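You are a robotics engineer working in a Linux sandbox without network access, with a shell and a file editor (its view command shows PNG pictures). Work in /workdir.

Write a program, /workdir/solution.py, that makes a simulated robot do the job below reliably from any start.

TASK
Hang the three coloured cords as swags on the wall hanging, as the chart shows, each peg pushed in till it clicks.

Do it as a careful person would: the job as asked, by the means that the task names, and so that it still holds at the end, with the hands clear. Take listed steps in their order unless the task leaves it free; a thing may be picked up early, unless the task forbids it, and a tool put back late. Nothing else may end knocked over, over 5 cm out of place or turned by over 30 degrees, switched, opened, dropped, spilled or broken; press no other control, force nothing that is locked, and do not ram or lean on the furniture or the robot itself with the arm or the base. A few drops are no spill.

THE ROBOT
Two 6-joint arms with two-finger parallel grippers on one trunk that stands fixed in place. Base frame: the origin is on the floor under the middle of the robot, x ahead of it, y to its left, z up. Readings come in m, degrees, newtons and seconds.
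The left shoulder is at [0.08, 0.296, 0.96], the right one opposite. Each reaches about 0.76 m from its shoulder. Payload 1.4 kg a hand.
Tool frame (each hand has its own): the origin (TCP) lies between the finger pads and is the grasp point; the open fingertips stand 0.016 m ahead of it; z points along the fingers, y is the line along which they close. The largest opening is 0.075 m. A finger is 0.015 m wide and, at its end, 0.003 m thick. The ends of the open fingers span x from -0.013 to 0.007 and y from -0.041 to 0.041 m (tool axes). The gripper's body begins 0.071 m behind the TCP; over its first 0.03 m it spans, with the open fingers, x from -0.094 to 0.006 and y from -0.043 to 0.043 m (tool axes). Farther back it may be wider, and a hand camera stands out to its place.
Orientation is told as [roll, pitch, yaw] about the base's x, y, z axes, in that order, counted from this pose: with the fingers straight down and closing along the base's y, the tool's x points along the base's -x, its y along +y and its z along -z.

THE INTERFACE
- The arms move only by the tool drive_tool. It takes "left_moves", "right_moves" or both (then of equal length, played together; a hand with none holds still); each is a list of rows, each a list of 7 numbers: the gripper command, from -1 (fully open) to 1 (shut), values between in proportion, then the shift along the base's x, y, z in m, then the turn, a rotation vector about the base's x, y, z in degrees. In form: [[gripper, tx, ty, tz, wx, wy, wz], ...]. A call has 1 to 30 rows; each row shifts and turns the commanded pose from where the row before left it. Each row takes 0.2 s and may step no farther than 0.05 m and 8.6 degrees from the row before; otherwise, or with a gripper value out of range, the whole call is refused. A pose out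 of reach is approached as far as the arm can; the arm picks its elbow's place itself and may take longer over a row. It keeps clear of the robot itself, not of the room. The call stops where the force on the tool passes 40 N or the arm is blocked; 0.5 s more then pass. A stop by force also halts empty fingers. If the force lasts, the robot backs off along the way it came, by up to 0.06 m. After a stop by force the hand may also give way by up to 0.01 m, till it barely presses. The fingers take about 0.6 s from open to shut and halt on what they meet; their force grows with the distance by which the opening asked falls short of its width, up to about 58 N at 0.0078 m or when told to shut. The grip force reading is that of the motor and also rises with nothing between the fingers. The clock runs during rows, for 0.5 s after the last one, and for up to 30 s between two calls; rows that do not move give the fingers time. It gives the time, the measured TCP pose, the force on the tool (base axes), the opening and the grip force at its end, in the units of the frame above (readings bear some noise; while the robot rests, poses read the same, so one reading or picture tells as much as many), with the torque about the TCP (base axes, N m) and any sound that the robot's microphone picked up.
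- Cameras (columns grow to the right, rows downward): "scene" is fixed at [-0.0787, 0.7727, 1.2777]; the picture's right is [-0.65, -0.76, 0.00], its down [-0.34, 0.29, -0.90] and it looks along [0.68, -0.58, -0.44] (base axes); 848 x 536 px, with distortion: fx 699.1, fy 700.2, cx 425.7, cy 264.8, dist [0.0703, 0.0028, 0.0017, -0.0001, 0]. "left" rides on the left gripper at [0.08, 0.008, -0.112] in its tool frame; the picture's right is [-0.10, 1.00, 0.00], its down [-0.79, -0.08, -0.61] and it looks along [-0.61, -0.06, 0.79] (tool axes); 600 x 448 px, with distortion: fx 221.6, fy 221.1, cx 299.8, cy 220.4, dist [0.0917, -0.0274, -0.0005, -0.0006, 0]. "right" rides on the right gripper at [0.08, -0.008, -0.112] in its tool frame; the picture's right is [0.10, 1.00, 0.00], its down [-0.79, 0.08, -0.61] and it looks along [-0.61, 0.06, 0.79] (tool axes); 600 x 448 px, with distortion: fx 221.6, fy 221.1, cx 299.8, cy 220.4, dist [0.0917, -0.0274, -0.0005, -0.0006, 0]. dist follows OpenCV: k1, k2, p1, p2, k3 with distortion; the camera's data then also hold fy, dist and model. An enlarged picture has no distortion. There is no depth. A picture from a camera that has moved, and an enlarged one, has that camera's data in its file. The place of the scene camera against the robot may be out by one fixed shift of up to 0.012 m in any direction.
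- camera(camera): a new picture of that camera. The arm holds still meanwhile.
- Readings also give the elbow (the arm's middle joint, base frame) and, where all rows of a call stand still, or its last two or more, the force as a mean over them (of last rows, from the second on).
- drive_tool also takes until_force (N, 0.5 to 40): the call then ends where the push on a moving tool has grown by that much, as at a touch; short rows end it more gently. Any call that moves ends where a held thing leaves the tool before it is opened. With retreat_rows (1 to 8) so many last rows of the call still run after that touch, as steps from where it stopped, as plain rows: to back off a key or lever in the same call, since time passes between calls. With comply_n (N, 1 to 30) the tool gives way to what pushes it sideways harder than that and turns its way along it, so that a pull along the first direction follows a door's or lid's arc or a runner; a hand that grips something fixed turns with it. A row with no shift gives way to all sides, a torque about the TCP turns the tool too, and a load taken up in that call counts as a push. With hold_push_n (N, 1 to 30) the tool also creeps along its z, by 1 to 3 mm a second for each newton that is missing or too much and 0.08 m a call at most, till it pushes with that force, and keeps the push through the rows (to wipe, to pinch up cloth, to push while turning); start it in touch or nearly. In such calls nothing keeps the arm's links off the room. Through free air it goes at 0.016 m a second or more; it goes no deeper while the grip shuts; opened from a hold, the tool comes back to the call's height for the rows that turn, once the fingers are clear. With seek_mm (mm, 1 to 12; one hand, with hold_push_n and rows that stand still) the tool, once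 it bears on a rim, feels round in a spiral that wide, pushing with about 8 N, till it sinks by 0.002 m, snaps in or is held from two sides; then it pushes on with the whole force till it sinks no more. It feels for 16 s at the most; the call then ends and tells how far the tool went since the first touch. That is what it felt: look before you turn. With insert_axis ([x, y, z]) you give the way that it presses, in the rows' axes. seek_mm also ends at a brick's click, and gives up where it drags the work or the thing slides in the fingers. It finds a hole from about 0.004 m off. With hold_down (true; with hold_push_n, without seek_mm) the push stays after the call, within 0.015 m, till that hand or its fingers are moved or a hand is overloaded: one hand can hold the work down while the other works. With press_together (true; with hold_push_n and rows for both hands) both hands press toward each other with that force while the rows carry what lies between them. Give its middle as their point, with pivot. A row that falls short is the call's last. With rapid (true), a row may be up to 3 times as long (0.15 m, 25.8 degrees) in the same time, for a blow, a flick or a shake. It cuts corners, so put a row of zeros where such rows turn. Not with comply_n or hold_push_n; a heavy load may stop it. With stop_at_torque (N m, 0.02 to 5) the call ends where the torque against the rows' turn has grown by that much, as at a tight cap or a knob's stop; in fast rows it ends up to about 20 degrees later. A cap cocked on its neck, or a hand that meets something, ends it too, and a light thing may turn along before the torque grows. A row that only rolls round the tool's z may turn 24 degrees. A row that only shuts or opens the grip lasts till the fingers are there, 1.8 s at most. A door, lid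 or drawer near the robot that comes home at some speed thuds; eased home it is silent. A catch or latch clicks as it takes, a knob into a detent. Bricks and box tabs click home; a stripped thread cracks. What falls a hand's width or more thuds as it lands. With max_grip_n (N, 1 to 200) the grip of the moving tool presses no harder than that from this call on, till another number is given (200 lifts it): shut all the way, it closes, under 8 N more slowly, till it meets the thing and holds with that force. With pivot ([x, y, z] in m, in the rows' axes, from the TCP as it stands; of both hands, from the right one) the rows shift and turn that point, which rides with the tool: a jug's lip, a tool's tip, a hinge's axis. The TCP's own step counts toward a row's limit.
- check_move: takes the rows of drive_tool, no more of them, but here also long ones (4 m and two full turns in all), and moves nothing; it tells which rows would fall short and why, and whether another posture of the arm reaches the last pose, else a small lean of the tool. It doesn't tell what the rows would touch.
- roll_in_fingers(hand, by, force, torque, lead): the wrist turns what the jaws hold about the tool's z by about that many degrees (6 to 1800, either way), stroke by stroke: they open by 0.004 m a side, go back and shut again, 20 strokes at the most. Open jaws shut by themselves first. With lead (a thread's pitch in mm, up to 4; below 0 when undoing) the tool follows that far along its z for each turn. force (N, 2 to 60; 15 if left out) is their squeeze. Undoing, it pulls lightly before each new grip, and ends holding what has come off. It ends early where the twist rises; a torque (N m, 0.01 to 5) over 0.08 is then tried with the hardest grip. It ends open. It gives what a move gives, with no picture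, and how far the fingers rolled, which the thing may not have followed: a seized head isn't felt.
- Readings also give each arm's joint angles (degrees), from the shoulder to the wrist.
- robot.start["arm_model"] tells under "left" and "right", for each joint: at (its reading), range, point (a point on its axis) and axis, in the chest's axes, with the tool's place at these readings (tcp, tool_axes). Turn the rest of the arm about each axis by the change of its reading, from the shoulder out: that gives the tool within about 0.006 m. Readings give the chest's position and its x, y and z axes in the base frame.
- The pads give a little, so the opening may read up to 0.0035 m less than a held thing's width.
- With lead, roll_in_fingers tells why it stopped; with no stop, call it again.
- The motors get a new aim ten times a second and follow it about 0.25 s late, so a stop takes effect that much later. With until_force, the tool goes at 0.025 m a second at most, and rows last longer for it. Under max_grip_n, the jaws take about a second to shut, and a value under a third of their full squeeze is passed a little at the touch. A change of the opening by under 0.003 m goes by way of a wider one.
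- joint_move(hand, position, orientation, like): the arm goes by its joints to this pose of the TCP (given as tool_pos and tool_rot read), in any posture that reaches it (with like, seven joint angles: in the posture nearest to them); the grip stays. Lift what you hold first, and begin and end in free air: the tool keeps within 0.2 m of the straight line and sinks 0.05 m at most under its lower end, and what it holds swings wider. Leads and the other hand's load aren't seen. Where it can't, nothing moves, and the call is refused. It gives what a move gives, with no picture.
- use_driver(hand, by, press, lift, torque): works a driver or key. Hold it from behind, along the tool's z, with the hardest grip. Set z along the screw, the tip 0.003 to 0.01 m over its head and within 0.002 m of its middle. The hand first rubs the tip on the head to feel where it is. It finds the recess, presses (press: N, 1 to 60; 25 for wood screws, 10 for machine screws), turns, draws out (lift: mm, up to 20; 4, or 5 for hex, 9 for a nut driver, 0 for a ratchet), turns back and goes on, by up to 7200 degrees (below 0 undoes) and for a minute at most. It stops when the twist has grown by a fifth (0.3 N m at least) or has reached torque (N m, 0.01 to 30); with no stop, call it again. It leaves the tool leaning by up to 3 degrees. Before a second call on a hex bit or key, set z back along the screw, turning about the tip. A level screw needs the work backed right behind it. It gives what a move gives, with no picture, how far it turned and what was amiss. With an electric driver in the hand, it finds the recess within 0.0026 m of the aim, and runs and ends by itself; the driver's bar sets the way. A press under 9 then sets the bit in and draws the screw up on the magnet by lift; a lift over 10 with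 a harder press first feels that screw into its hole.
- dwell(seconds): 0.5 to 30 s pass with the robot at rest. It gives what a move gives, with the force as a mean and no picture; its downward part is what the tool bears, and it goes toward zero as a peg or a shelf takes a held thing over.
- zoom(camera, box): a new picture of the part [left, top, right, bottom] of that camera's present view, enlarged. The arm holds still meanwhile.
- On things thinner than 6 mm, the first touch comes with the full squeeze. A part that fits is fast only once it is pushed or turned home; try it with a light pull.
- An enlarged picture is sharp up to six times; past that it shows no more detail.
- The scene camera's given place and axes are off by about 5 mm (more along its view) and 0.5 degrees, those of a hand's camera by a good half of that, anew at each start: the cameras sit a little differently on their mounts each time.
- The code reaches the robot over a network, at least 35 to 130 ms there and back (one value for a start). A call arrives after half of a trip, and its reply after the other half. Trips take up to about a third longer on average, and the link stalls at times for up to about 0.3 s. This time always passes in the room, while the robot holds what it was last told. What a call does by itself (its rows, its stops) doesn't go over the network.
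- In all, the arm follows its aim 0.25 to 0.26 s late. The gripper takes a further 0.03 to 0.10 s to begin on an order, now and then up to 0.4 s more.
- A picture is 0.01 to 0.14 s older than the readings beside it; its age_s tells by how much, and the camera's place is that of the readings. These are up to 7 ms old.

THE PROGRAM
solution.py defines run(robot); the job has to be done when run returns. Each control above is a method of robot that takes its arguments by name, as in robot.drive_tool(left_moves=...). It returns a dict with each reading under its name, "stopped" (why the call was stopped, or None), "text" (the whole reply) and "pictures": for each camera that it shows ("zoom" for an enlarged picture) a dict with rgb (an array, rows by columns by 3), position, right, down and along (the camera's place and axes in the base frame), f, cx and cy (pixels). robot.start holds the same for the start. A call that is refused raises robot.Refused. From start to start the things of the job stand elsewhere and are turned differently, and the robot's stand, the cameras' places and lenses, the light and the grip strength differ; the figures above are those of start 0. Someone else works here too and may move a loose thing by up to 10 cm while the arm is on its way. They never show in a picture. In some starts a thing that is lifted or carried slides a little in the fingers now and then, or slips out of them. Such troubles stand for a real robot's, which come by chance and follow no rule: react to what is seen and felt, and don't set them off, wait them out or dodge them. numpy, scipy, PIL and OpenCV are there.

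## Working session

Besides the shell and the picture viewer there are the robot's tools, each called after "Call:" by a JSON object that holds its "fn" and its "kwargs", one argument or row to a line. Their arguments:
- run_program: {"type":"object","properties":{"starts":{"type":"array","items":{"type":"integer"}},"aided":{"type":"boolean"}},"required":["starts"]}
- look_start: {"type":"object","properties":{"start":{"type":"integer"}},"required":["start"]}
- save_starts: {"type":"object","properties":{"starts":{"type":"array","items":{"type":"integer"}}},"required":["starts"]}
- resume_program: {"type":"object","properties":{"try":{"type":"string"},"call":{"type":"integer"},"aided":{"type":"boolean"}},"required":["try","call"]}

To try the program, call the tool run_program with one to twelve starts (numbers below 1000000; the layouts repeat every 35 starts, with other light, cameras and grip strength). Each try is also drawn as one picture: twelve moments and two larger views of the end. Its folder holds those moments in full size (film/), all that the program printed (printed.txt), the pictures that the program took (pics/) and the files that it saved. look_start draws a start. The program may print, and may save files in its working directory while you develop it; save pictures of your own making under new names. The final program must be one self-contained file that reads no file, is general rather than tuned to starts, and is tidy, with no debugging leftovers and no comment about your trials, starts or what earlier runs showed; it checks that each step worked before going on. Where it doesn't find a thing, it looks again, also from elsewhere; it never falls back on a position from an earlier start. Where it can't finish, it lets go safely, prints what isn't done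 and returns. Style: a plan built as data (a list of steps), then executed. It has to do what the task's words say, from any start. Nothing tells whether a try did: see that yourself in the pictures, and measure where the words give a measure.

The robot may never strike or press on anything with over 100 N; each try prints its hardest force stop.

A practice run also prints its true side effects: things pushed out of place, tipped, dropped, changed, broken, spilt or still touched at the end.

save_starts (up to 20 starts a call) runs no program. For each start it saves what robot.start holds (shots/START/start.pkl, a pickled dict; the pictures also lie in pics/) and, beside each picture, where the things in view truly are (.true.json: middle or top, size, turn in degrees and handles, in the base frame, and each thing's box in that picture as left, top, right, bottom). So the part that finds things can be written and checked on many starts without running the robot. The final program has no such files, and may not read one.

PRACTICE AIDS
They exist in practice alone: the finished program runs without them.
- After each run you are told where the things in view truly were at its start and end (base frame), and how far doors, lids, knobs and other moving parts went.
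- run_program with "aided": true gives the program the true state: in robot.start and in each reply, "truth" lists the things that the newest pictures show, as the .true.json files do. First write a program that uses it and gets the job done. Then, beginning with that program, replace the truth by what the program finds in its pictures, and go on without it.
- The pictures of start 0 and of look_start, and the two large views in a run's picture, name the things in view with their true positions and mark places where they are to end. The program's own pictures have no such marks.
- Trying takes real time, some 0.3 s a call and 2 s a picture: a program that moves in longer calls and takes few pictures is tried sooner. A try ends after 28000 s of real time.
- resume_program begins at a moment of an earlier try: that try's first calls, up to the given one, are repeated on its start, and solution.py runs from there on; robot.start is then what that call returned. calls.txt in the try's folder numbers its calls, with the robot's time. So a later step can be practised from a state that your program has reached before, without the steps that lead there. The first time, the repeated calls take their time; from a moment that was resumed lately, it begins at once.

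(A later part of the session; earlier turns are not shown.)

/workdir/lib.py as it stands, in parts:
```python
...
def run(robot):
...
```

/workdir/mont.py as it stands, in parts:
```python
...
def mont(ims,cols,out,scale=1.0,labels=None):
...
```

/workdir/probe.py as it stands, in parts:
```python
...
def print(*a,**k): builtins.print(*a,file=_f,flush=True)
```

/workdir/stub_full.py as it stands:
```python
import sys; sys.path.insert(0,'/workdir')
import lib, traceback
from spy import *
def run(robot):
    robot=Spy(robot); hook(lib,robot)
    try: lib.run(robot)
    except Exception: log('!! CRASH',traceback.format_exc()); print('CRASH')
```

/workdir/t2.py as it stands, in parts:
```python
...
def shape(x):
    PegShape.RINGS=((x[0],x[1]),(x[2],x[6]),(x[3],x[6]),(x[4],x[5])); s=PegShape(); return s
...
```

Call:
{"fn": "run_program", "kwargs": {
  "starts": [705,715,706,723,700,701,702,703]
}}

```text
start 705: the program ran to its end; ended at 481 s after 297 calls; force stops 0; side effects: none; picture: runs/028_start705/film.png
truly, at the start (base frame, m): orange swag cord middle [0.362, 0.387, 0.725]; orange cord peg middle [0.444, 0.381, 0.73], turned -125.0 degrees; orange cord peg middle [0.395, 0.312, 0.73], turned -125.0 degrees; green swag cord middle [0.57, -0.127, 0.735]; green cord peg middle [0.629, -0.118, 0.73], turned -128.0 degrees; green cord peg middle [0.577, -0.184, 0.73], turned -128.0 degrees; yellow swag cord middle [0.418, -0.323, 0.724]; yellow cord peg middle [0.471, -0.225, 0.73], turned -66.0 degrees; yellow cord peg middle [0.526, -0.349, 0.73], turned -66.0 degrees; brown kit mailer left front ear middle [0.373, -0.616, 0.721], turned to -0.0 degrees (shut 90.0, open 0.0); brown kit mailer left inner wall middle [0.455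, -0.543, 0.721], turned to 0.0 degrees (shut 90.0, open 0.0); brown kit mailer left wall top middle [0.455, -0.575, 0.721], turned to 0.0 degrees (shut 90.0, open 0.0); brown kit mailer left outer wall middle [0.455, -0.607, 0.721], turned to -0.0 degrees (shut 90.0, open 0.0); bead tin middle [0.535, -0.46, 0.73], turned -90.0 degrees; brown kit mailer front wall middle [0.372, -0.73, 0.721], turned to 0.0 degrees (shut 90.0, open 0.0); brown kit mailer left back ear middle [0.537, -0.616, 0.721], turned to 0.0 degrees (shut 90.0, open 0.0)
truly, at the end (base frame, m): orange swag cord middle [0.395, 0.15, 0.81]; orange cord peg middle [0.457, 0.214, 0.825], turned -90.0 degrees; orange cord peg middle [0.457, 0.082, 0.825], turned -90.0 degrees; yellow swag cord middle [0.386, 0.059, 0.808]; yellow cord peg middle [0.457, 0.17, 0.825], turned -90.0 degrees; yellow cord peg middle [0.457, -0.05, 0.825], turned -90.0 degrees; brown kit mailer left front ear middle [0.373, -0.616, 0.721], turned to -0.0 degrees (shut 90.0, open 0.0); brown kit mailer left inner wall middle [0.455, -0.543, 0.721], turned to 0.0 degrees (shut 90.0, open 0.0); brown kit mailer left wall top middle [0.455, -0.575, 0.721], turned to 0.0 degrees (shut 90.0, open 0.0); brown kit mailer left outer wall middle [0.455, -0.607, 0.721], turned to -0.0 degrees (shut 90.0, open 0.0); bead tin middle [0.535, -0.46, 0.73], turned -90.0 degrees; brown kit mailer front wall middle [0.372, -0.73, 0.721], turned to 0.0 degrees (shut 90.0, open 0.0); brown kit mailer left back ear middle [0.537, -0.616, 0.721], turned to 0.0 degrees (shut 90.0, open 0.0)
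truly, parts that move: brown kit mailer left front ear turns from 90 (shut) to 0 (open) degrees: -0 at the start, -0 to -0 on the way, -0 at the end; brown kit mailer left inner wall turns from 90 (shut) to 0 (open) degrees: 0 at the start, 0 to 0 on the way, 0 at the end; brown kit mailer left wall top turns from 90 (shut) to 0 (open) degrees: 0 at the start, 0 to 0 on the way, 0 at the end; brown kit mailer left outer wall turns from 90 (shut) to 0 (open) degrees: -0 at the start, -0 to -0 on the way, -0 at the end; brown kit mailer front wall turns from 90 (shut) to 0 (open) degrees: 0 at the start, 0 to 0 on the way, 0 at the end; brown kit mailer left back ear turns from 90 (shut) to 0 (open) degrees: 0 at the start, 0 to 0 on the way, 0 at the end; brown kit mailer left lid wing turns from 90 (shut) to 0 (open) degrees: 0 at the start, 0 to 0 on the way, 0 at the end
All three swags hang, and every peg has clicked.

start 715: the program ran to its end; ended at 451 s after 292 calls; force stops 0; side effects: none; picture: runs/028_start715/film.png
truly, at the start (base frame, m): orange swag cord middle [0.515, 0.27, 0.725]; orange cord peg middle [0.577, 0.324, 0.73], turned -80.0 degrees; green swag cord middle [0.547, -0.221, 0.728]; green cord peg middle [0.599, -0.191, 0.73], turned -110.0 degrees; green cord peg middle [0.57, -0.27, 0.73], turned -110.0 degrees; yellow swag cord middle [0.422, -0.427, 0.724]; yellow cord peg middle [0.488, -0.338, 0.73], turned -74.0 degrees; yellow cord peg middle [0.526, -0.468, 0.73], turned -74.0 degrees; brown kit mailer left front ear middle [0.373, -0.716, 0.721], turned to -0.0 degrees (shut 90.0, open 0.0); brown kit mailer left inner wall middle [0.455, -0.643, 0.721], turned to 0.0 degrees (shut 90.0,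 open 0.0); brown kit mailer left wall top middle [0.455, -0.675, 0.721], turned to 0.0 degrees (shut 90.0, open 0.0); bead tin middle [0.535, -0.56, 0.73], turned -90.0 degrees; brown kit mailer left outer wall middle [0.455, -0.707, 0.721], turned to -0.0 degrees (shut 90.0, open 0.0)
truly, at the end (base frame, m): orange swag cord middle [0.395, 0.05, 0.811]; orange cord peg middle [0.457, 0.114, 0.825], turned -90.0 degrees; orange cord peg middle [0.457, -0.018, 0.825], turned -90.0 degrees; green swag cord middle [0.417, -0.131, 0.823]; green cord peg middle [0.457, -0.062, 0.825], turned -90.0 degrees; green cord peg middle [0.457, -0.194, 0.825], turned -90.0 degrees; yellow swag cord middle [0.386, -0.042, 0.809]; yellow cord peg middle [0.457, 0.07, 0.825], turned -90.0 degrees; yellow cord peg middle [0.457, -0.15, 0.825], turned -90.0 degrees; brown kit mailer left inner wall middle [0.455, -0.643, 0.721], turned to 0.0 degrees (shut 90.0, open 0.0); brown kit mailer left front ear middle [0.373, -0.716, 0.721], turned to -0.0 degrees (shut 90.0, open 0.0); bead tin middle [0.535, -0.56, 0.73], turned -90.0 degrees; brown kit mailer left wall top middle [0.455, -0.675, 0.721], turned to 0.0 degrees (shut 90.0, open 0.0); brown kit mailer left outer wall middle [0.455, -0.707, 0.721], turned to -0.0 degrees (shut 90.0, open 0.0)
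truly, parts that move: brown kit mailer left front ear turns from 90 (shut) to 0 (open) degrees: -0 at the start, -0 to -0 on the way, -0 at the end; brown kit mailer left inner wall turns from 90 (shut) to 0 (open) degrees: 0 at the start, 0 to 0 on the way, 0 at the end; brown kit mailer left wall top turns from 90 (shut) to 0 (open) degrees: 0 at the start, 0 to 0 on the way, 0 at the end; brown kit mailer left outer wall turns from 90 (shut) to 0 (open) degrees: -0 at the start, -0 to -0 on the way, -0 at the end; brown kit mailer left back ear turns from 90 (shut) to 0 (open) degrees: 0 at the start, 0 to 0 on the way, 0 at the end; brown kit mailer left lid wing turns from 90 (shut) to 0 (open) degrees: 0 at the start, 0 to 0 on the way, 0 at the end; brown kit mailer back wall turns from 90 (shut) to 0 (open) degrees: -0 at the start, -0 to -0 on the way, -0 at the end
hang the first end of the green cord: the green cord lies where no hand gets at it
All three swags hang, and every peg has clicked.

start 706: the program ran to its end; ended at 397 s after 269 calls; force stops 0; side effects: none; picture: runs/028_start706/film.png
truly, at the start (base frame, m): orange swag cord middle [0.407, 0.391, 0.725]; orange cord peg middle [0.482, 0.425, 0.73], turned -96.0 degrees; orange cord peg middle [0.472, 0.342, 0.73], turned -96.0 degrees; green swag cord middle [0.568, -0.197, 0.725]; green cord peg middle [0.603, -0.123, 0.73], turned -56.0 degrees; green cord peg middle [0.649, -0.193, 0.73], turned -56.0 degrees; yellow swag cord middle [0.296, -0.133, 0.722]; yellow cord peg middle [0.392, -0.076, 0.73], turned -97.0 degrees; yellow cord peg middle [0.375, -0.211, 0.73], turned -97.0 degrees; brown kit mailer left front ear middle [0.373, -0.616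, 0.721], turned to -0.0 degrees (shut 90.0, open 0.0); brown kit mailer left inner wall middle [0.455, -0.543, 0.721], turned to 0.0 degrees (shut 90.0, open 0.0); brown kit mailer left wall top middle [0.455, -0.575, 0.721], turned to 0.0 degrees (shut 90.0, open 0.0); brown kit mailer left outer wall middle [0.455, -0.607, 0.721], turned to -0.0 degrees (shut 90.0, open 0.0); bead tin middle [0.535, -0.46, 0.73], turned -90.0 degrees; brown kit mailer front wall middle [0.372, -0.73, 0.721], turned to 0.0 degrees (shut 90.0, open 0.0); brown kit mailer left back ear middle [0.537, -0.616, 0.721], turned to 0.0 degrees (shut 90.0, open 0.0)
truly, at the end (base frame, m): orange swag cord middle [0.394, 0.15, 0.811]; orange cord peg middle [0.457, 0.214, 0.825], turned -90.0 degrees; orange cord peg middle [0.457, 0.082, 0.825], turned -90.0 degrees; green swag cord middle [0.394, -0.03, 0.811]; green cord peg middle [0.457, 0.038, 0.825], turned -90.0 degrees; yellow swag cord middle [0.385, 0.058, 0.811]; yellow cord peg middle [0.457, 0.17, 0.825], turned -90.0 degrees; yellow cord peg middle [0.457, -0.05, 0.825], turned -90.0 degrees; brown kit mailer left front ear middle [0.373, -0.616, 0.721], turned to -0.0 degrees (shut 90.0, open 0.0); brown kit mailer left inner wall middle [0.455, -0.543, 0.721], turned to 0.0 degrees (shut 90.0, open 0.0); brown kit mailer left wall top middle [0.455, -0.575, 0.721], turned to 0.0 degrees (shut 90.0, open 0.0); brown kit mailer left outer wall middle [0.455, -0.607, 0.721], turned to -0.0 degrees (shut 90.0, open 0.0); bead tin middle [0.535, -0.46, 0.73], turned -90.0 degrees; brown kit mailer front wall middle [0.372, -0.73, 0.721], turned to 0.0 degrees (shut 90.0, open 0.0); brown kit mailer left back ear middle [0.537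, -0.616, 0.721], turned to 0.0 degrees (shut 90.0, open 0.0); brown kit mailer middle [0.455, -0.73, 0.721], turned -90.0 degrees
truly, parts that move: brown kit mailer left front ear turns from 90 (shut) to 0 (open) degrees: -0 at the start, -0 to -0 on the way, -0 at the end; brown kit mailer left inner wall turns from 90 (shut) to 0 (open) degrees: 0 at the start, 0 to 0 on the way, 0 at the end; brown kit mailer left wall top turns from 90 (shut) to 0 (open) degrees: 0 at the start, 0 to 0 on the way, 0 at the end; brown kit mailer left outer wall turns from 90 (shut) to 0 (open) degrees: -0 at the start, -0 to -0 on the way, -0 at the end; brown kit mailer front wall turns from 90 (shut) to 0 (open) degrees: 0 at the start, 0 to 0 on the way, 0 at the end; brown kit mailer left back ear turns from 90 (shut) to 0 (open) degrees: 0 at the start, 0 to 0 on the way, 0 at the end; brown kit mailer left lid wing turns from 90 (shut) to 0 (open) degrees: 0 at the start, 0 to 0 on the way, 0 at the end
All three swags hang, and every peg has clicked.

start 723: the program ran to its end; ended at 428 s after 281 calls; force stops 0; side effects: none; picture: runs/028_start723/film.png
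truly, at the start (base frame, m): orange swag cord middle [0.523, 0.273, 0.725]; orange cord peg middle [0.585, 0.326, 0.73], turned -80.0 degrees; orange cord peg middle [0.6, 0.244, 0.73], turned -80.0 degrees; green swag cord middle [0.607, -0.338, 0.725]; green cord peg middle [0.687, -0.323, 0.73], turned -110.0 degrees; green cord peg middle [0.658, -0.402, 0.73], turned -110.0 degrees; yellow swag cord middle [0.469, -0.236, 0.731]; yellow cord peg middle [0.576, -0.196, 0.73], turned -126.0 degrees; yellow cord peg middle [0.495, -0.305, 0.73], turned -126.0 degrees; brown kit mailer left inner wall middle [0.455, -0.643, 0.721], turned to 0.0 degrees (shut 90.0, open 0.0); brown kit mailer left front ear middle [0.373, -0.716, 0.721], turned to -0.0 degrees (shut 90.0, open 0.0); brown kit mailer left wall top middle [0.455, -0.675, 0.721], turned to 0.0 degrees (shut 90.0, open 0.0); bead tin middle [0.535, -0.56, 0.73], turned -90.0 degrees; brown kit mailer left outer wall middle [0.455, -0.707, 0.721], turned to -0.0 degrees (shut 90.0, open 0.0)
truly, at the end (base frame, m): orange swag cord middle [0.394, 0.05, 0.813]; orange cord peg middle [0.457, 0.114, 0.825], turned -90.0 degrees; orange cord peg middle [0.457, -0.018, 0.825], turned -90.0 degrees; green swag cord middle [0.397, -0.13, 0.807]; green cord peg middle [0.457, -0.062, 0.825], turned -90.0 degrees; green cord peg middle [0.457, -0.194, 0.825], turned -90.0 degrees; yellow swag cord middle [0.392, -0.035, 0.822]; yellow cord peg middle [0.457, -0.15, 0.825], turned 90.0 degrees; yellow cord peg middle [0.457, 0.07, 0.825], turned -90.0 degrees; brown kit mailer left inner wall middle [0.455, -0.643, 0.721], turned to 0.0 degrees (shut 90.0, open 0.0); bead tin middle [0.535, -0.56,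 0.73], turned -90.0 degrees; brown kit mailer left wall top middle [0.455, -0.675, 0.721], turned to 0.0 degrees (shut 90.0, open 0.0); brown kit mailer left front ear middle [0.373, -0.716, 0.721], turned to -0.0 degrees (shut 90.0, open 0.0); brown kit mailer left outer wall middle [0.455, -0.707, 0.721], turned to -0.0 degrees (shut 90.0, open 0.0)
truly, parts that move: brown kit mailer left inner wall turns from 90 (shut) to 0 (open) degrees: 0 at the start, 0 to 0 on the way, 0 at the end; brown kit mailer left front ear turns from 90 (shut) to 0 (open) degrees: -0 at the start, -0 to -0 on the way, -0 at the end; brown kit mailer left wall top turns from 90 (shut) to 0 (open) degrees: 0 at the start, 0 to 0 on the way, 0 at the end; brown kit mailer left outer wall turns from 90 (shut) to 0 (open) degrees: -0 at the start, -0 to -0 on the way, -0 at the end; brown kit mailer left lid wing turns from 90 (shut) to 0 (open) degrees: 0 at the start, 0 to 0 on the way, 0 at the end; brown kit mailer left back ear turns from 90 (shut) to 0 (open) degrees: 0 at the start, 0 to 0 on the way, 0 at the end
All three swags hang, and every peg has clicked.

start 700: the program ran to its end; ended at 459 s after 300 calls; force stops 0; side effects: none; picture: runs/028_start700/film.png
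truly, at the start (base frame, m): orange swag cord middle [0.477, 0.506, 0.725]; orange cord peg middle [0.55, 0.543, 0.73], turned -94.0 degrees; orange cord peg middle [0.544, 0.459, 0.73], turned -94.0 degrees; green swag cord middle [0.672, -0.079, 0.725]; green cord peg middle [0.751, -0.062, 0.73], turned -108.0 degrees; green cord peg middle [0.725, -0.141, 0.73], turned -109.0 degrees; yellow swag cord middle [0.566, -0.117, 0.724]; yellow cord peg middle [0.67, -0.071, 0.73], turned -100.0 degrees; yellow cord peg middle [0.635, -0.201, 0.73], turned -103.0 degrees; brown kit mailer left front ear middle [0.423, -0.466, 0.721], turned to -0.0 degrees (shut 90.0, open 0.0); brown kit mailer front wall middle [0.422, -0.58, 0.721], turned to 0.0 degrees (shut 90.0, open 0.0); brown kit mailer left wall top middle [0.505, -0.425, 0.721], turned to 0.0 degrees (shut 90.0, open 0.0); brown kit mailer left inner wall middle [0.505, -0.393, 0.721], turned to 0.0 degrees (shut 90.0, open 0.0); brown kit mailer left outer wall middle [0.505, -0.457, 0.721], turned to -0.0 degrees (shut 90.0, open 0.0); brown kit mailer middle [0.505, -0.58, 0.721], turned -90.0 degrees; brown kit mailer left back ear middle [0.587, -0.466, 0.721], turned to 0.0 degrees (shut 90.0, open 0.0)
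truly, at the end (base frame, m): orange swag cord middle [0.445, 0.3, 0.811]; orange cord peg middle [0.507, 0.364, 0.825], turned -90.0 degrees; orange cord peg middle [0.507, 0.232, 0.825], turned -90.0 degrees; green swag cord middle [0.445, 0.121, 0.81]; green cord peg middle [0.507, 0.188, 0.825], turned -90.0 degrees; green cord peg middle [0.507, 0.056, 0.825], turned -90.0 degrees; yellow swag cord middle [0.435, 0.212, 0.81]; yellow cord peg middle [0.507, 0.32, 0.825], turned -90.0 degrees; yellow cord peg middle [0.507, 0.1, 0.825], turned -90.0 degrees; brown kit mailer left front ear middle [0.423, -0.466, 0.721], turned to -0.0 degrees (shut 90.0, open 0.0); brown kit mailer front wall middle [0.422, -0.58, 0.721], turned to 0.0 degrees (shut 90.0, open 0.0); brown kit mailer left outer wall middle [0.505, -0.457, 0.721], turned to -0.0 degrees (shut 90.0, open 0.0); brown kit mailer left wall top middle [0.505, -0.425, 0.721], turned to 0.0 degrees (shut 90.0, open 0.0); brown kit mailer left inner wall middle [0.505, -0.393, 0.721], turned to 0.0 degrees (shut 90.0, open 0.0); brown kit mailer middle [0.505, -0.58, 0.721], turned -90.0 degrees; brown kit mailer right front ear middle [0.423, -0.694, 0.721], turned to -0.0 degrees (shut 90.0, open 0.0)
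truly, parts that move: brown kit mailer left front ear turns from 90 (shut) to 0 (open) degrees: -0 at the start, -0 to -0 on the way, -0 at the end; brown kit mailer front wall turns from 90 (shut) to 0 (open) degrees: 0 at the start, 0 to 0 on the way, 0 at the end; brown kit mailer left wall top turns from 90 (shut) to 0 (open) degrees: 0 at the start, 0 to 0 on the way, 0 at the end; brown kit mailer left inner wall turns from 90 (shut) to 0 (open) degrees: 0 at the start, 0 to 0 on the way, 0 at the end; brown kit mailer left outer wall turns from 90 (shut) to 0 (open) degrees: -0 at the start, -0 to -0 on the way, -0 at the end; brown kit mailer left back ear turns from 90 (shut) to 0 (open) degrees: 0 at the start, 0 to 0 on the way, 0 at the end; brown kit mailer right front ear turns from 90 (shut) to 0 (open) degrees: -0 at the start, -0 to -0 on the way, -0 at the end; brown kit mailer left lid wing turns from 90 (shut) to 0 (open) degrees: 0 at the start, 0 to 0 on the way, 0 at the end
All three swags hang, and every peg has clicked.

start 701: the program ran to its end; ended at 383 s after 253 calls; force stops 0; side effects: none; picture: runs/028_start701/film.png
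truly, at the start (base frame, m): orange swag cord middle [0.355, 0.354, 0.725]; orange cord peg middle [0.437, 0.348, 0.73], turned -125.0 degrees; orange cord peg middle [0.389, 0.279, 0.73], turned -125.0 degrees; green swag cord middle [0.598, -0.254, 0.725]; green cord peg middle [0.646, -0.188, 0.73], turned -67.0 degrees; green cord peg middle [0.679, -0.265, 0.73], turned -67.0 degrees; yellow swag cord middle [0.278, -0.142, 0.719]; yellow cord peg middle [0.361, -0.068, 0.73], turned -86.0 degrees; yellow cord peg middle [0.37, -0.204, 0.73], turned -86.0 degrees; brown kit mailer left front ear middle [0.373, -0.566, 0.721], turned to -0.0 degrees (shut 90.0, open 0.0); brown kit mailer left inner wall middle [0.455, -0.493, 0.721], turned to 0.0 degrees (shut 90.0, open 0.0); brown kit mailer left wall top middle [0.455, -0.525, 0.721], turned to 0.0 degrees (shut 90.0, open 0.0); brown kit mailer left outer wall middle [0.455, -0.557, 0.721], turned to -0.0 degrees (shut 90.0, open 0.0); brown kit mailer front wall middle [0.372, -0.68, 0.721], turned to 0.0 degrees (shut 90.0, open 0.0); bead tin middle [0.535, -0.41, 0.73], turned -90.0 degrees; brown kit mailer left back ear middle [0.537, -0.566, 0.721], turned to 0.0 degrees (shut 90.0, open 0.0)
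truly, at the end (base frame, m): orange swag cord middle [0.394, 0.199, 0.812]; orange cord peg middle [0.457, 0.264, 0.825], turned -90.0 degrees; orange cord peg middle [0.457, 0.132, 0.825], turned -90.0 degrees; green swag cord middle [0.394, 0.02, 0.812]; green cord peg middle [0.457, 0.088, 0.825], turned -90.0 degrees; green cord peg middle [0.457, -0.044, 0.825], turned -90.0 degrees; yellow swag cord middle [0.385, 0.112, 0.811]; yellow cord peg middle [0.457, 0.22, 0.825], turned -90.0 degrees; yellow cord peg middle [0.457, 0.0, 0.825], turned -91.0 degrees; brown kit mailer left front ear middle [0.373, -0.566, 0.721], turned to -0.0 degrees (shut 90.0, open 0.0); brown kit mailer left inner wall middle [0.455, -0.493, 0.721], turned to 0.0 degrees (shut 90.0, open 0.0); brown kit mailer left wall top middle [0.455, -0.525, 0.721], turned to 0.0 degrees (shut 90.0, open 0.0); brown kit mailer left outer wall middle [0.455, -0.557, 0.721], turned to -0.0 degrees (shut 90.0, open 0.0); brown kit mailer front wall middle [0.372, -0.68, 0.721], turned to 0.0 degrees (shut 90.0, open 0.0); brown kit mailer middle [0.455, -0.68, 0.721], turned -90.0 degrees; bead tin middle [0.535, -0.41, 0.73], turned -90.0 degrees
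truly, parts that move: brown kit mailer left front ear turns from 90 (shut) to 0 (open) degrees: -0 at the start, -0 to -0 on the way, -0 at the end; brown kit mailer left inner wall turns from 90 (shut) to 0 (open) degrees: 0 at the start, 0 to 0 on the way, 0 at the end; brown kit mailer left wall top turns from 90 (shut) to 0 (open) degrees: 0 at the start, 0 to 0 on the way, 0 at the end; brown kit mailer left outer wall turns from 90 (shut) to 0 (open) degrees: -0 at the start, -0 to -0 on the way, -0 at the end; brown kit mailer front wall turns from 90 (shut) to 0 (open) degrees: 0 at the start, 0 to 0 on the way, 0 at the end; brown kit mailer left back ear turns from 90 (shut) to 0 (open) degrees: 0 at the start, 0 to 0 on the way, 0 at the end; brown kit mailer left lid wing turns from 90 (shut) to 0 (open) degrees: 0 at the start, 0 to 0 on the way, 0 at the end
All three swags hang, and every peg has clicked.

start 702: the program ran to its end; ended at 393 s after 257 calls; force stops 0; side effects: none; picture: runs/028_start702/film.png
truly, at the start (base frame, m): orange swag cord middle [0.418, 0.608, 0.725]; orange cord peg middle [0.497, 0.63, 0.73], turned -105.0 degrees; orange cord peg middle [0.475, 0.549, 0.73], turned -105.0 degrees; green swag cord middle [0.548, 0.0, 0.725]; green cord peg middle [0.594, 0.067, 0.73], turned -65.0 degrees; green cord peg middle [0.629, -0.009, 0.73], turned -65.0 degrees; yellow swag cord middle [0.378, -0.106, 0.724]; yellow cord peg middle [0.472, -0.045, 0.73], turned -95.0 degrees; yellow cord peg middle [0.46, -0.181, 0.73], turned -95.0 degrees; brown kit mailer left front ear middle [0.373, -0.416, 0.721], turned to -0.0 degrees (shut 90.0, open 0.0); brown kit mailer left wall top middle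 [0.455, -0.375, 0.721], turned to 0.0 degrees (shut 90.0, open 0.0); brown kit mailer left inner wall middle [0.455, -0.343, 0.721], turned to 0.0 degrees (shut 90.0, open 0.0); brown kit mailer left outer wall middle [0.455, -0.407, 0.721], turned to -0.0 degrees (shut 90.0, open 0.0); brown kit mailer front wall middle [0.372, -0.53, 0.721], turned to 0.0 degrees (shut 90.0, open 0.0); brown kit mailer middle [0.455, -0.53, 0.721], turned -90.0 degrees; brown kit mailer left back ear middle [0.537, -0.416, 0.721], turned to 0.0 degrees (shut 90.0, open 0.0)
truly, at the end (base frame, m): orange swag cord middle [0.395, 0.346, 0.811]; orange cord peg middle [0.457, 0.414, 0.825], turned -90.0 degrees; orange cord peg middle [0.457, 0.282, 0.825], turned -90.0 degrees; green swag cord middle [0.394, 0.171, 0.811]; green cord peg middle [0.457, 0.238, 0.825], turned -89.0 degrees; green cord peg middle [0.457, 0.106, 0.825], turned -90.0 degrees; yellow swag cord middle [0.385, 0.262, 0.812]; yellow cord peg middle [0.457, 0.37, 0.825], turned -90.0 degrees; yellow cord peg middle [0.457, 0.15, 0.825], turned -91.0 degrees; brown kit mailer front wall middle [0.372, -0.53, 0.721], turned to 0.0 degrees (shut 90.0, open 0.0); brown kit mailer left front ear middle [0.373, -0.416, 0.721], turned to -0.0 degrees (shut 90.0, open 0.0); brown kit mailer middle [0.455, -0.53, 0.721], turned -90.0 degrees; brown kit mailer right front ear middle [0.373, -0.644, 0.721], turned to -0.0 degrees (shut 90.0, open 0.0); brown kit mailer left outer wall middle [0.455, -0.407, 0.721], turned to -0.0 degrees (shut 90.0, open 0.0); brown kit mailer left wall top middle [0.455, -0.375, 0.721], turned to 0.0 degrees (shut 90.0, open 0.0); brown kit mailer left inner wall middle [0.455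, -0.343, 0.721], turned to 0.0 degrees (shut 90.0, open 0.0)
truly, parts that move: brown kit mailer left front ear turns from 90 (shut) to 0 (open) degrees: -0 at the start, -0 to -0 on the way, -0 at the end; brown kit mailer left wall top turns from 90 (shut) to 0 (open) degrees: 0 at the start, 0 to 0 on the way, 0 at the end; brown kit mailer left inner wall turns from 90 (shut) to 0 (open) degrees: 0 at the start, 0 to 0 on the way, 0 at the end; brown kit mailer left outer wall turns from 90 (shut) to 0 (open) degrees: -0 at the start, -0 to -0 on the way, -0 at the end; brown kit mailer front wall turns from 90 (shut) to 0 (open) degrees: 0 at the start, 0 to 0 on the way, 0 at the end; brown kit mailer left back ear turns from 90 (shut) to 0 (open) degrees: 0 at the start, 0 to 0 on the way, 0 at the end; brown kit mailer right front ear turns from 90 (shut) to 0 (open) degrees: -0 at the start, -0 to -0 on the way, -0 at the end; brown kit mailer left lid wing turns from 90 (shut) to 0 (open) degrees: 0 at the start, 0 to 0 on the way, 0 at the end
All three swags hang, and every peg has clicked.

start 703: the program ran to its end; ended at 368 s after 251 calls; force stops 0; side effects: none; picture: runs/028_start703/film.png
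truly, at the start (base frame, m): orange swag cord middle [0.515, 0.31, 0.731]; orange cord peg middle [0.592, 0.335, 0.73], turned -102.0 degrees; orange cord peg middle [0.574, 0.253, 0.73], turned -102.0 degrees; green swag cord middle [0.543, -0.207, 0.725]; green cord peg middle [0.612, -0.163, 0.73], turned -88.0 degrees; green cord peg middle [0.615, -0.247, 0.73], turned -88.0 degrees; yellow swag cord middle [0.35, -0.253, 0.724]; yellow cord peg middle [0.461, -0.252, 0.73], turned -127.0 degrees; yellow cord peg middle [0.379, -0.361, 0.73], turned -127.0 degrees; brown kit mailer left front ear middle [0.373, -0.616, 0.721], turned to -0.0 degrees (shut 90.0, open 0.0); brown kit mailer left inner wall middle [0.455, -0.543, 0.721], turned to 0.0 degrees (shut 90.0, open 0.0); brown kit mailer left wall top middle [0.455, -0.575, 0.721], turned to 0.0 degrees (shut 90.0, open 0.0); brown kit mailer left outer wall middle [0.455, -0.607, 0.721], turned to -0.0 degrees (shut 90.0, open 0.0); bead tin middle [0.535, -0.46, 0.73], turned -90.0 degrees; brown kit mailer front wall middle [0.372, -0.73, 0.721], turned to 0.0 degrees (shut 90.0, open 0.0); brown kit mailer left back ear middle [0.537, -0.616, 0.721], turned to 0.0 degrees (shut 90.0, open 0.0)
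truly, at the end (base frame, m): orange swag cord middle [0.395, 0.148, 0.814]; orange cord peg middle [0.457, 0.214, 0.825], turned -90.0 degrees; orange cord peg middle [0.457, 0.082, 0.825], turned -90.0 degrees; green swag cord middle [0.394, -0.03, 0.812]; green cord peg middle [0.457, 0.038, 0.825], turned -90.0 degrees; green cord peg middle [0.457, -0.094, 0.825], turned -90.0 degrees; yellow swag cord middle [0.384, 0.059, 0.813]; yellow cord peg middle [0.457, 0.17, 0.825], turned -89.0 degrees; yellow cord peg middle [0.457, -0.05, 0.825], turned -90.0 degrees; brown kit mailer left front ear middle [0.373, -0.616, 0.721], turned to -0.0 degrees (shut 90.0, open 0.0); brown kit mailer left inner wall middle [0.455, -0.543, 0.721], turned to 0.0 degrees (shut 90.0, open 0.0); brown kit mailer left wall top middle [0.455, -0.575, 0.721], turned to 0.0 degrees (shut 90.0, open 0.0); brown kit mailer left outer wall middle [0.455, -0.607, 0.721], turned to -0.0 degrees (shut 90.0, open 0.0); bead tin middle [0.535, -0.46, 0.73], turned -90.0 degrees; brown kit mailer front wall middle [0.372, -0.73, 0.721], turned to 0.0 degrees (shut 90.0, open 0.0); brown kit mailer left back ear middle [0.537, -0.616, 0.721], turned to 0.0 degrees (shut 90.0, open 0.0)
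truly, parts that move: brown kit mailer left front ear turns from 90 (shut) to 0 (open) degrees: -0 at the start, -0 to -0 on the way, -0 at the end; brown kit mailer left inner wall turns from 90 (shut) to 0 (open) degrees: 0 at the start, 0 to 0 on the way, 0 at the end; brown kit mailer left wall top turns from 90 (shut) to 0 (open) degrees: 0 at the start, 0 to 0 on the way, 0 at the end; brown kit mailer left outer wall turns from 90 (shut) to 0 (open) degrees: -0 at the start, -0 to -0 on the way, -0 at the end; brown kit mailer front wall turns from 90 (shut) to 0 (open) degrees: 0 at the start, 0 to 0 on the way, 0 at the end; brown kit mailer left back ear turns from 90 (shut) to 0 (open) degrees: 0 at the start, 0 to 0 on the way, 0 at the end; brown kit mailer left lid wing turns from 90 (shut) to 0 (open) degrees: 0 at the start, 0 to 0 on the way, 0 at the end
All three swags hang, and every peg has clicked.
```

```bash
cd /workdir && cp solution.py safe_028.py && ls runs/028_start705 runs/028_start705/film && ls runs/028_start705/pics | tail -20 && cat mont.py cords.py
```

```text
runs/028_start705:
calls.txt
film
film.png
pics
printed.txt
solution.py

runs/028_start705/film:
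00_0s.png
01_26s.png
02_58s.png
03_84s.png
04_108s.png
05_136s.png
06_172s.png
07_219s.png
08_272s.png
09_321s.png
10_401s.png
11_481s.png
306_zoom.json
306_zoom.png
310_zoom.json
310_zoom.png
311_zoom.json
311_zoom.png
331_zoom.json
331_zoom.png
332_zoom.json
332_zoom.png
333_zoom.json
333_zoom.png
334_zoom.json
334_zoom.png
335_zoom.json
335_zoom.png
336_zoom.json
336_zoom.png
337_zoom.json
337_zoom.png
import cv2,numpy as np,sys
def mont(ims,cols,out,scale=1.0,labels=None):
    ims=[cv2.resize(i,None,fx=scale,fy=scale,interpolation=cv2.INTER_AREA) if scale!=1 else i.copy() for i in ims]
    h=max(i.shape[0] for i in ims); w=max(i.shape[1] for i in ims)
    rows=(len(ims)+cols-1)//cols
    M=np.zeros((rows*h,cols*w,3),np.uint8)
    for k,i in enumerate(ims):
        if i.ndim==2: i=cv2.cvtColor(i,cv2.COLOR_GRAY2BGR)
        if labels: cv2.putText(i,str(labels[k]),(4,16),0,0.55,(0,0,255),2)
        M[k//cols*h:k//cols*h+i.shape[0],k%cols*w:k%cols*w+i.shape[1]]=i
    cv2.imwrite(out,M)
if __name__=='__main__':
    out,cols,scale=sys.argv[1],int(sys.argv[2]),float(sys.argv[3])
    fs=sys.argv[4:]
    ims=[cv2.imread(f) for f in fs]
    if 'shots' not in fs[0]: ims=[cv2.resize(i,None,fx=min(600/i.shape[1],448/i.shape[0]),fy=min(600/i.shape[1],448/i.shape[0]),interpolation=cv2.INTER_AREA) for i in ims]
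    mont(ims,cols,out,scale,[f.split('/')[-1][:-4] if 'shots' not in f else f.split('/')[1] for f in fs])
import pickle,sys,glob,numpy as np
r=sys.argv[1]
for n in sys.argv[2:]:
    f=sorted(glob.glob(f'runs/{r}/views/[0-9]*.pkl'))[-1] if n=='last' else f'runs/{r}/views/{int(n):03d}.pkl'
    for t in pickle.load(open(f,'rb'))['truth']:
        if 'swag cord' in t['name'] and t['top_z']>0.75: print(n,t['name'][0],t['centre'],t['corners'],t['top_z'])
        elif 'peg' in t['name'] and t['centre'][2]>0.8: print('     ',t['name'][0],t['centre'],t['yaw'],t['tilt'])
        elif 'swag' in t['name'] and 'cord' not in t['name'] and n=='last': print(t)
```

```bash
cd /workdir && python3 -c "
import cv2
i=cv2.imread('runs/028_start705/film.png');print(i.shape)
i=cv2.imread('runs/028_start705/film/11_481s.png');print(i.shape)"
cat > ends.py <<'EOF'
"""ends.py out run... : the last moments side by side"""
import sys,glob,cv2
from mont import mont
ims=[];lab=[]
for r in sys.argv[2:]:
    for d in sorted(glob.glob(f'runs/{r}*')):
        ims.append(cv2.imread(sorted(glob.glob(d+'/film/*.png'))[-1])); lab.append(d[5:])
mont(ims,2,sys.argv[1],1,lab)
EOF
python3 ends.py v/ends.png 028_start705 028_start715 028_start723 028_start706
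```

```text
(1000, 1280, 3)
(400, 640, 3)
```

View /workdir/v/ends.png

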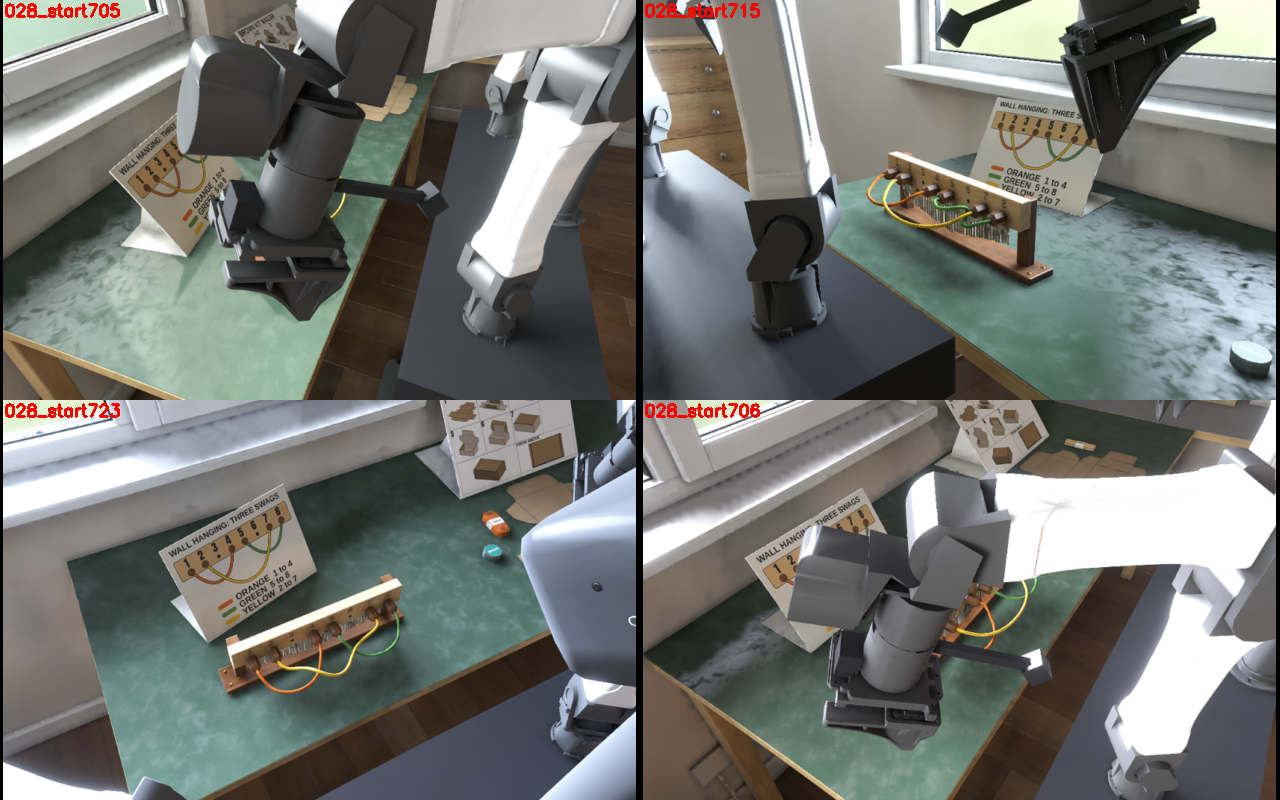

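```bash
cd /workdir && cat > ends.py <<'EOF'
"""ends.py out run... : the hand camera's last wide view of each try"""
import sys,glob,cv2,json
from mont import mont
ims=[];lab=[]
for r in sys.argv[2:]:
    for d in sorted(glob.glob(f'runs/{r}*')):
        fs=sorted(glob.glob(d+'/pics/*_zoom.json'),key=lambda f:int(f.split('/')[-1].split('_')[0]))
        def focal(f):
            j=json.load(open(f)); return j.get('f',j.get('fx'))
        f=min(fs[-8:],key=focal)
        i=cv2.imread(f[:-4]+'png'); h,w=i.shape[:2]
        ims.append(cv2.resize(i,(420,int(420*h/w)),interpolation=cv2.INTER_AREA)); lab.append(d[5:])
mont(ims,3 if len(ims)>4 else 2,sys.argv[1],1,lab)
EOF
python3 ends.py v/ends.png 028
```

```text
(no output)
```

View /workdir/v/ends.png

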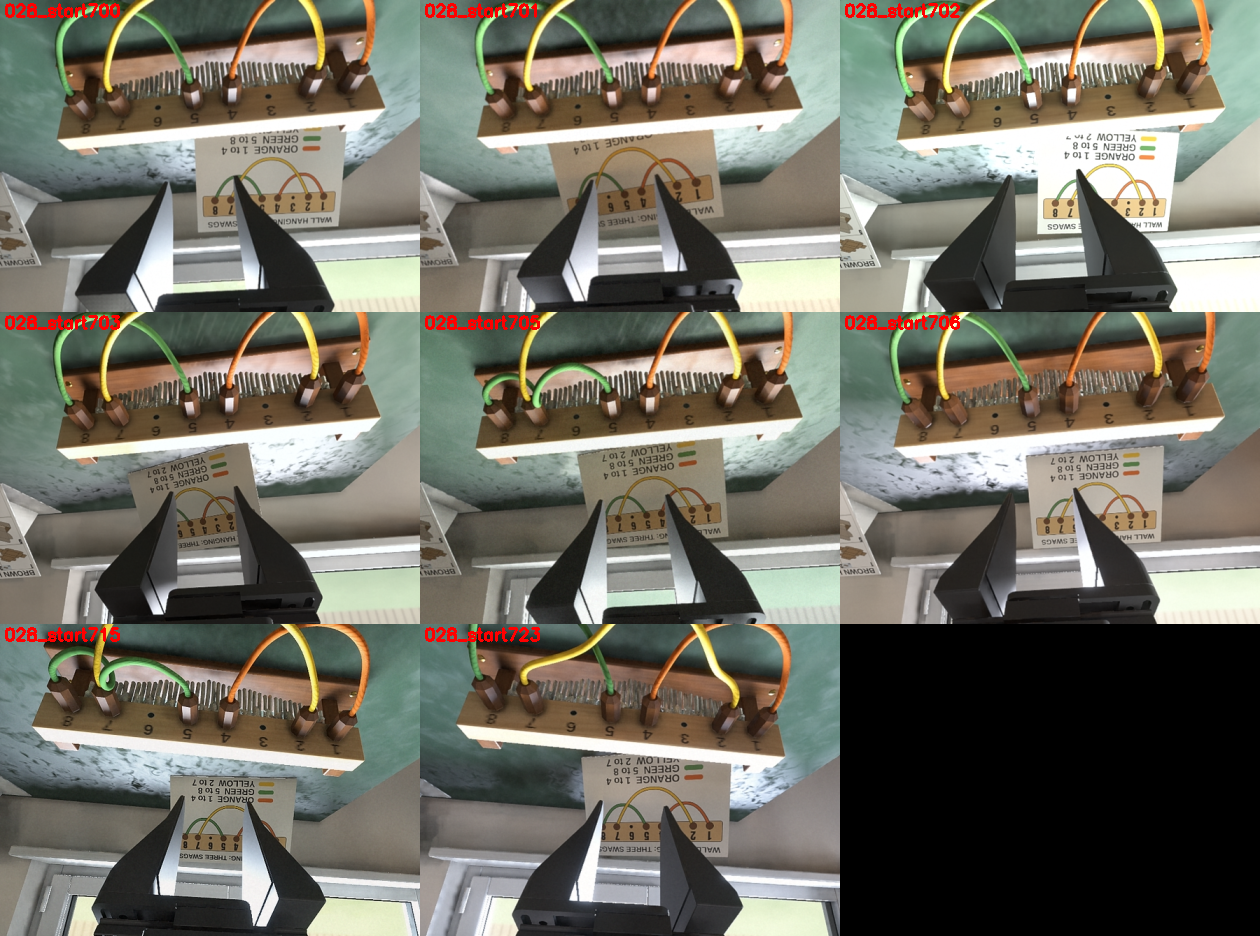

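```bash
cd /workdir && for s in 705 715; do ls runs/028_start$s/pics/*.png | sort -V | tail -6 | tr '\n' ' '; done; python3 mont.py v/m.png 4 0.52 $(ls runs/028_start705/pics/*.png | sort -V | tail -4) $(ls runs/028_start715/pics/*.png | sort -V | tail -4); python3 -c "
import cv2,numpy as np
a=cv2.imread('v/m.png'); b=cv2.imread('runs/028_start715/film.png')[600:]
a=cv2.resize(a,(1280,int(a.shape[0]*1280/a.shape[1])))
cv2.imwrite('v/m.png',np.vstack([a,b]))"
```

```text
runs/028_start705/pics/332_zoom.png runs/028_start705/pics/333_zoom.png runs/028_start705/pics/334_zoom.png runs/028_start705/pics/335_zoom.png runs/028_start705/pics/336_zoom.png runs/028_start705/pics/337_zoom.png runs/028_start715/pics/326_zoom.png runs/028_start715/pics/327_zoom.png runs/028_start715/pics/328_zoom.png runs/028_start715/pics/329_zoom.png runs/028_start715/pics/330_zoom.png runs/028_start715/pics/331_zoom.png 
```

View /workdir/v/m.png

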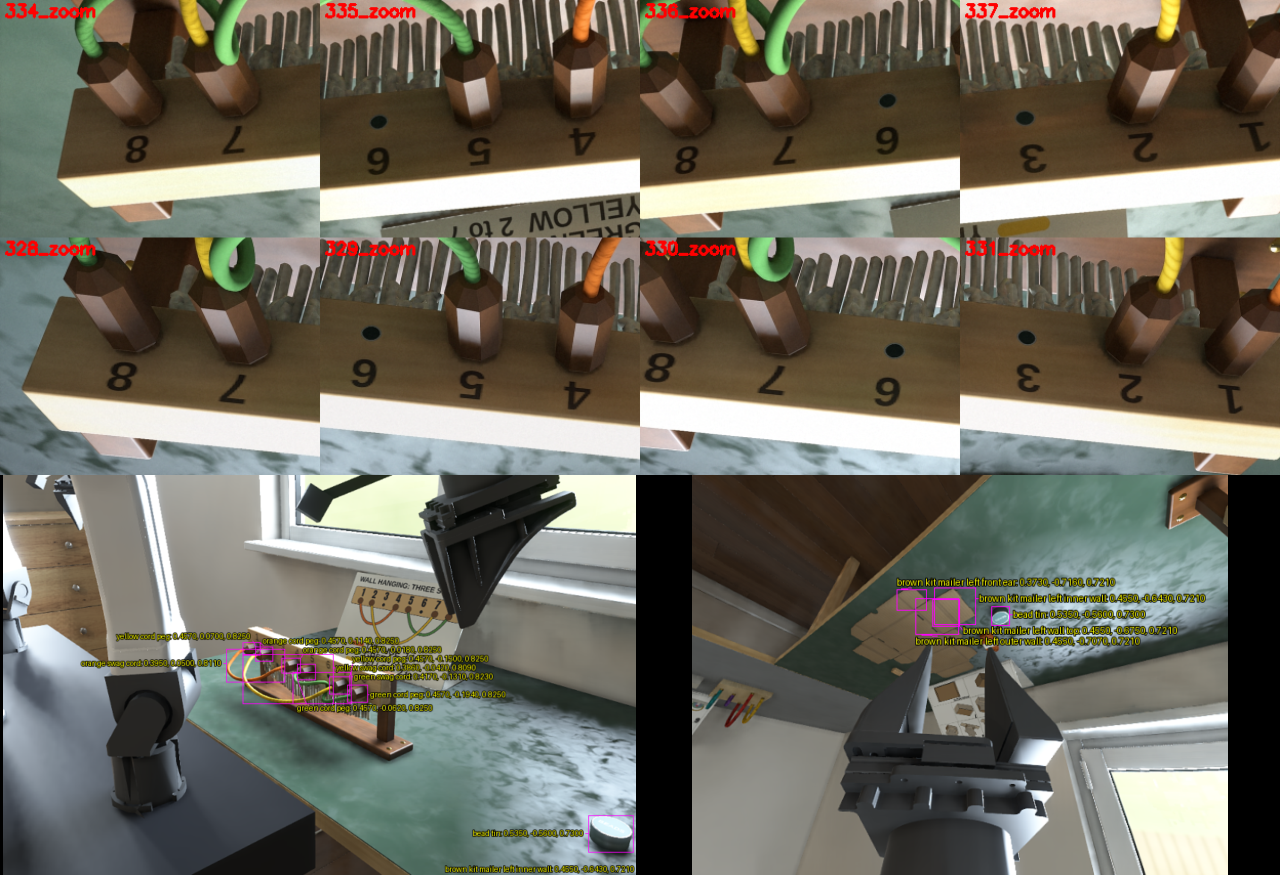

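```bash
cd /workdir && cp stub_full.py solution.py
```

```text
(no output)
```

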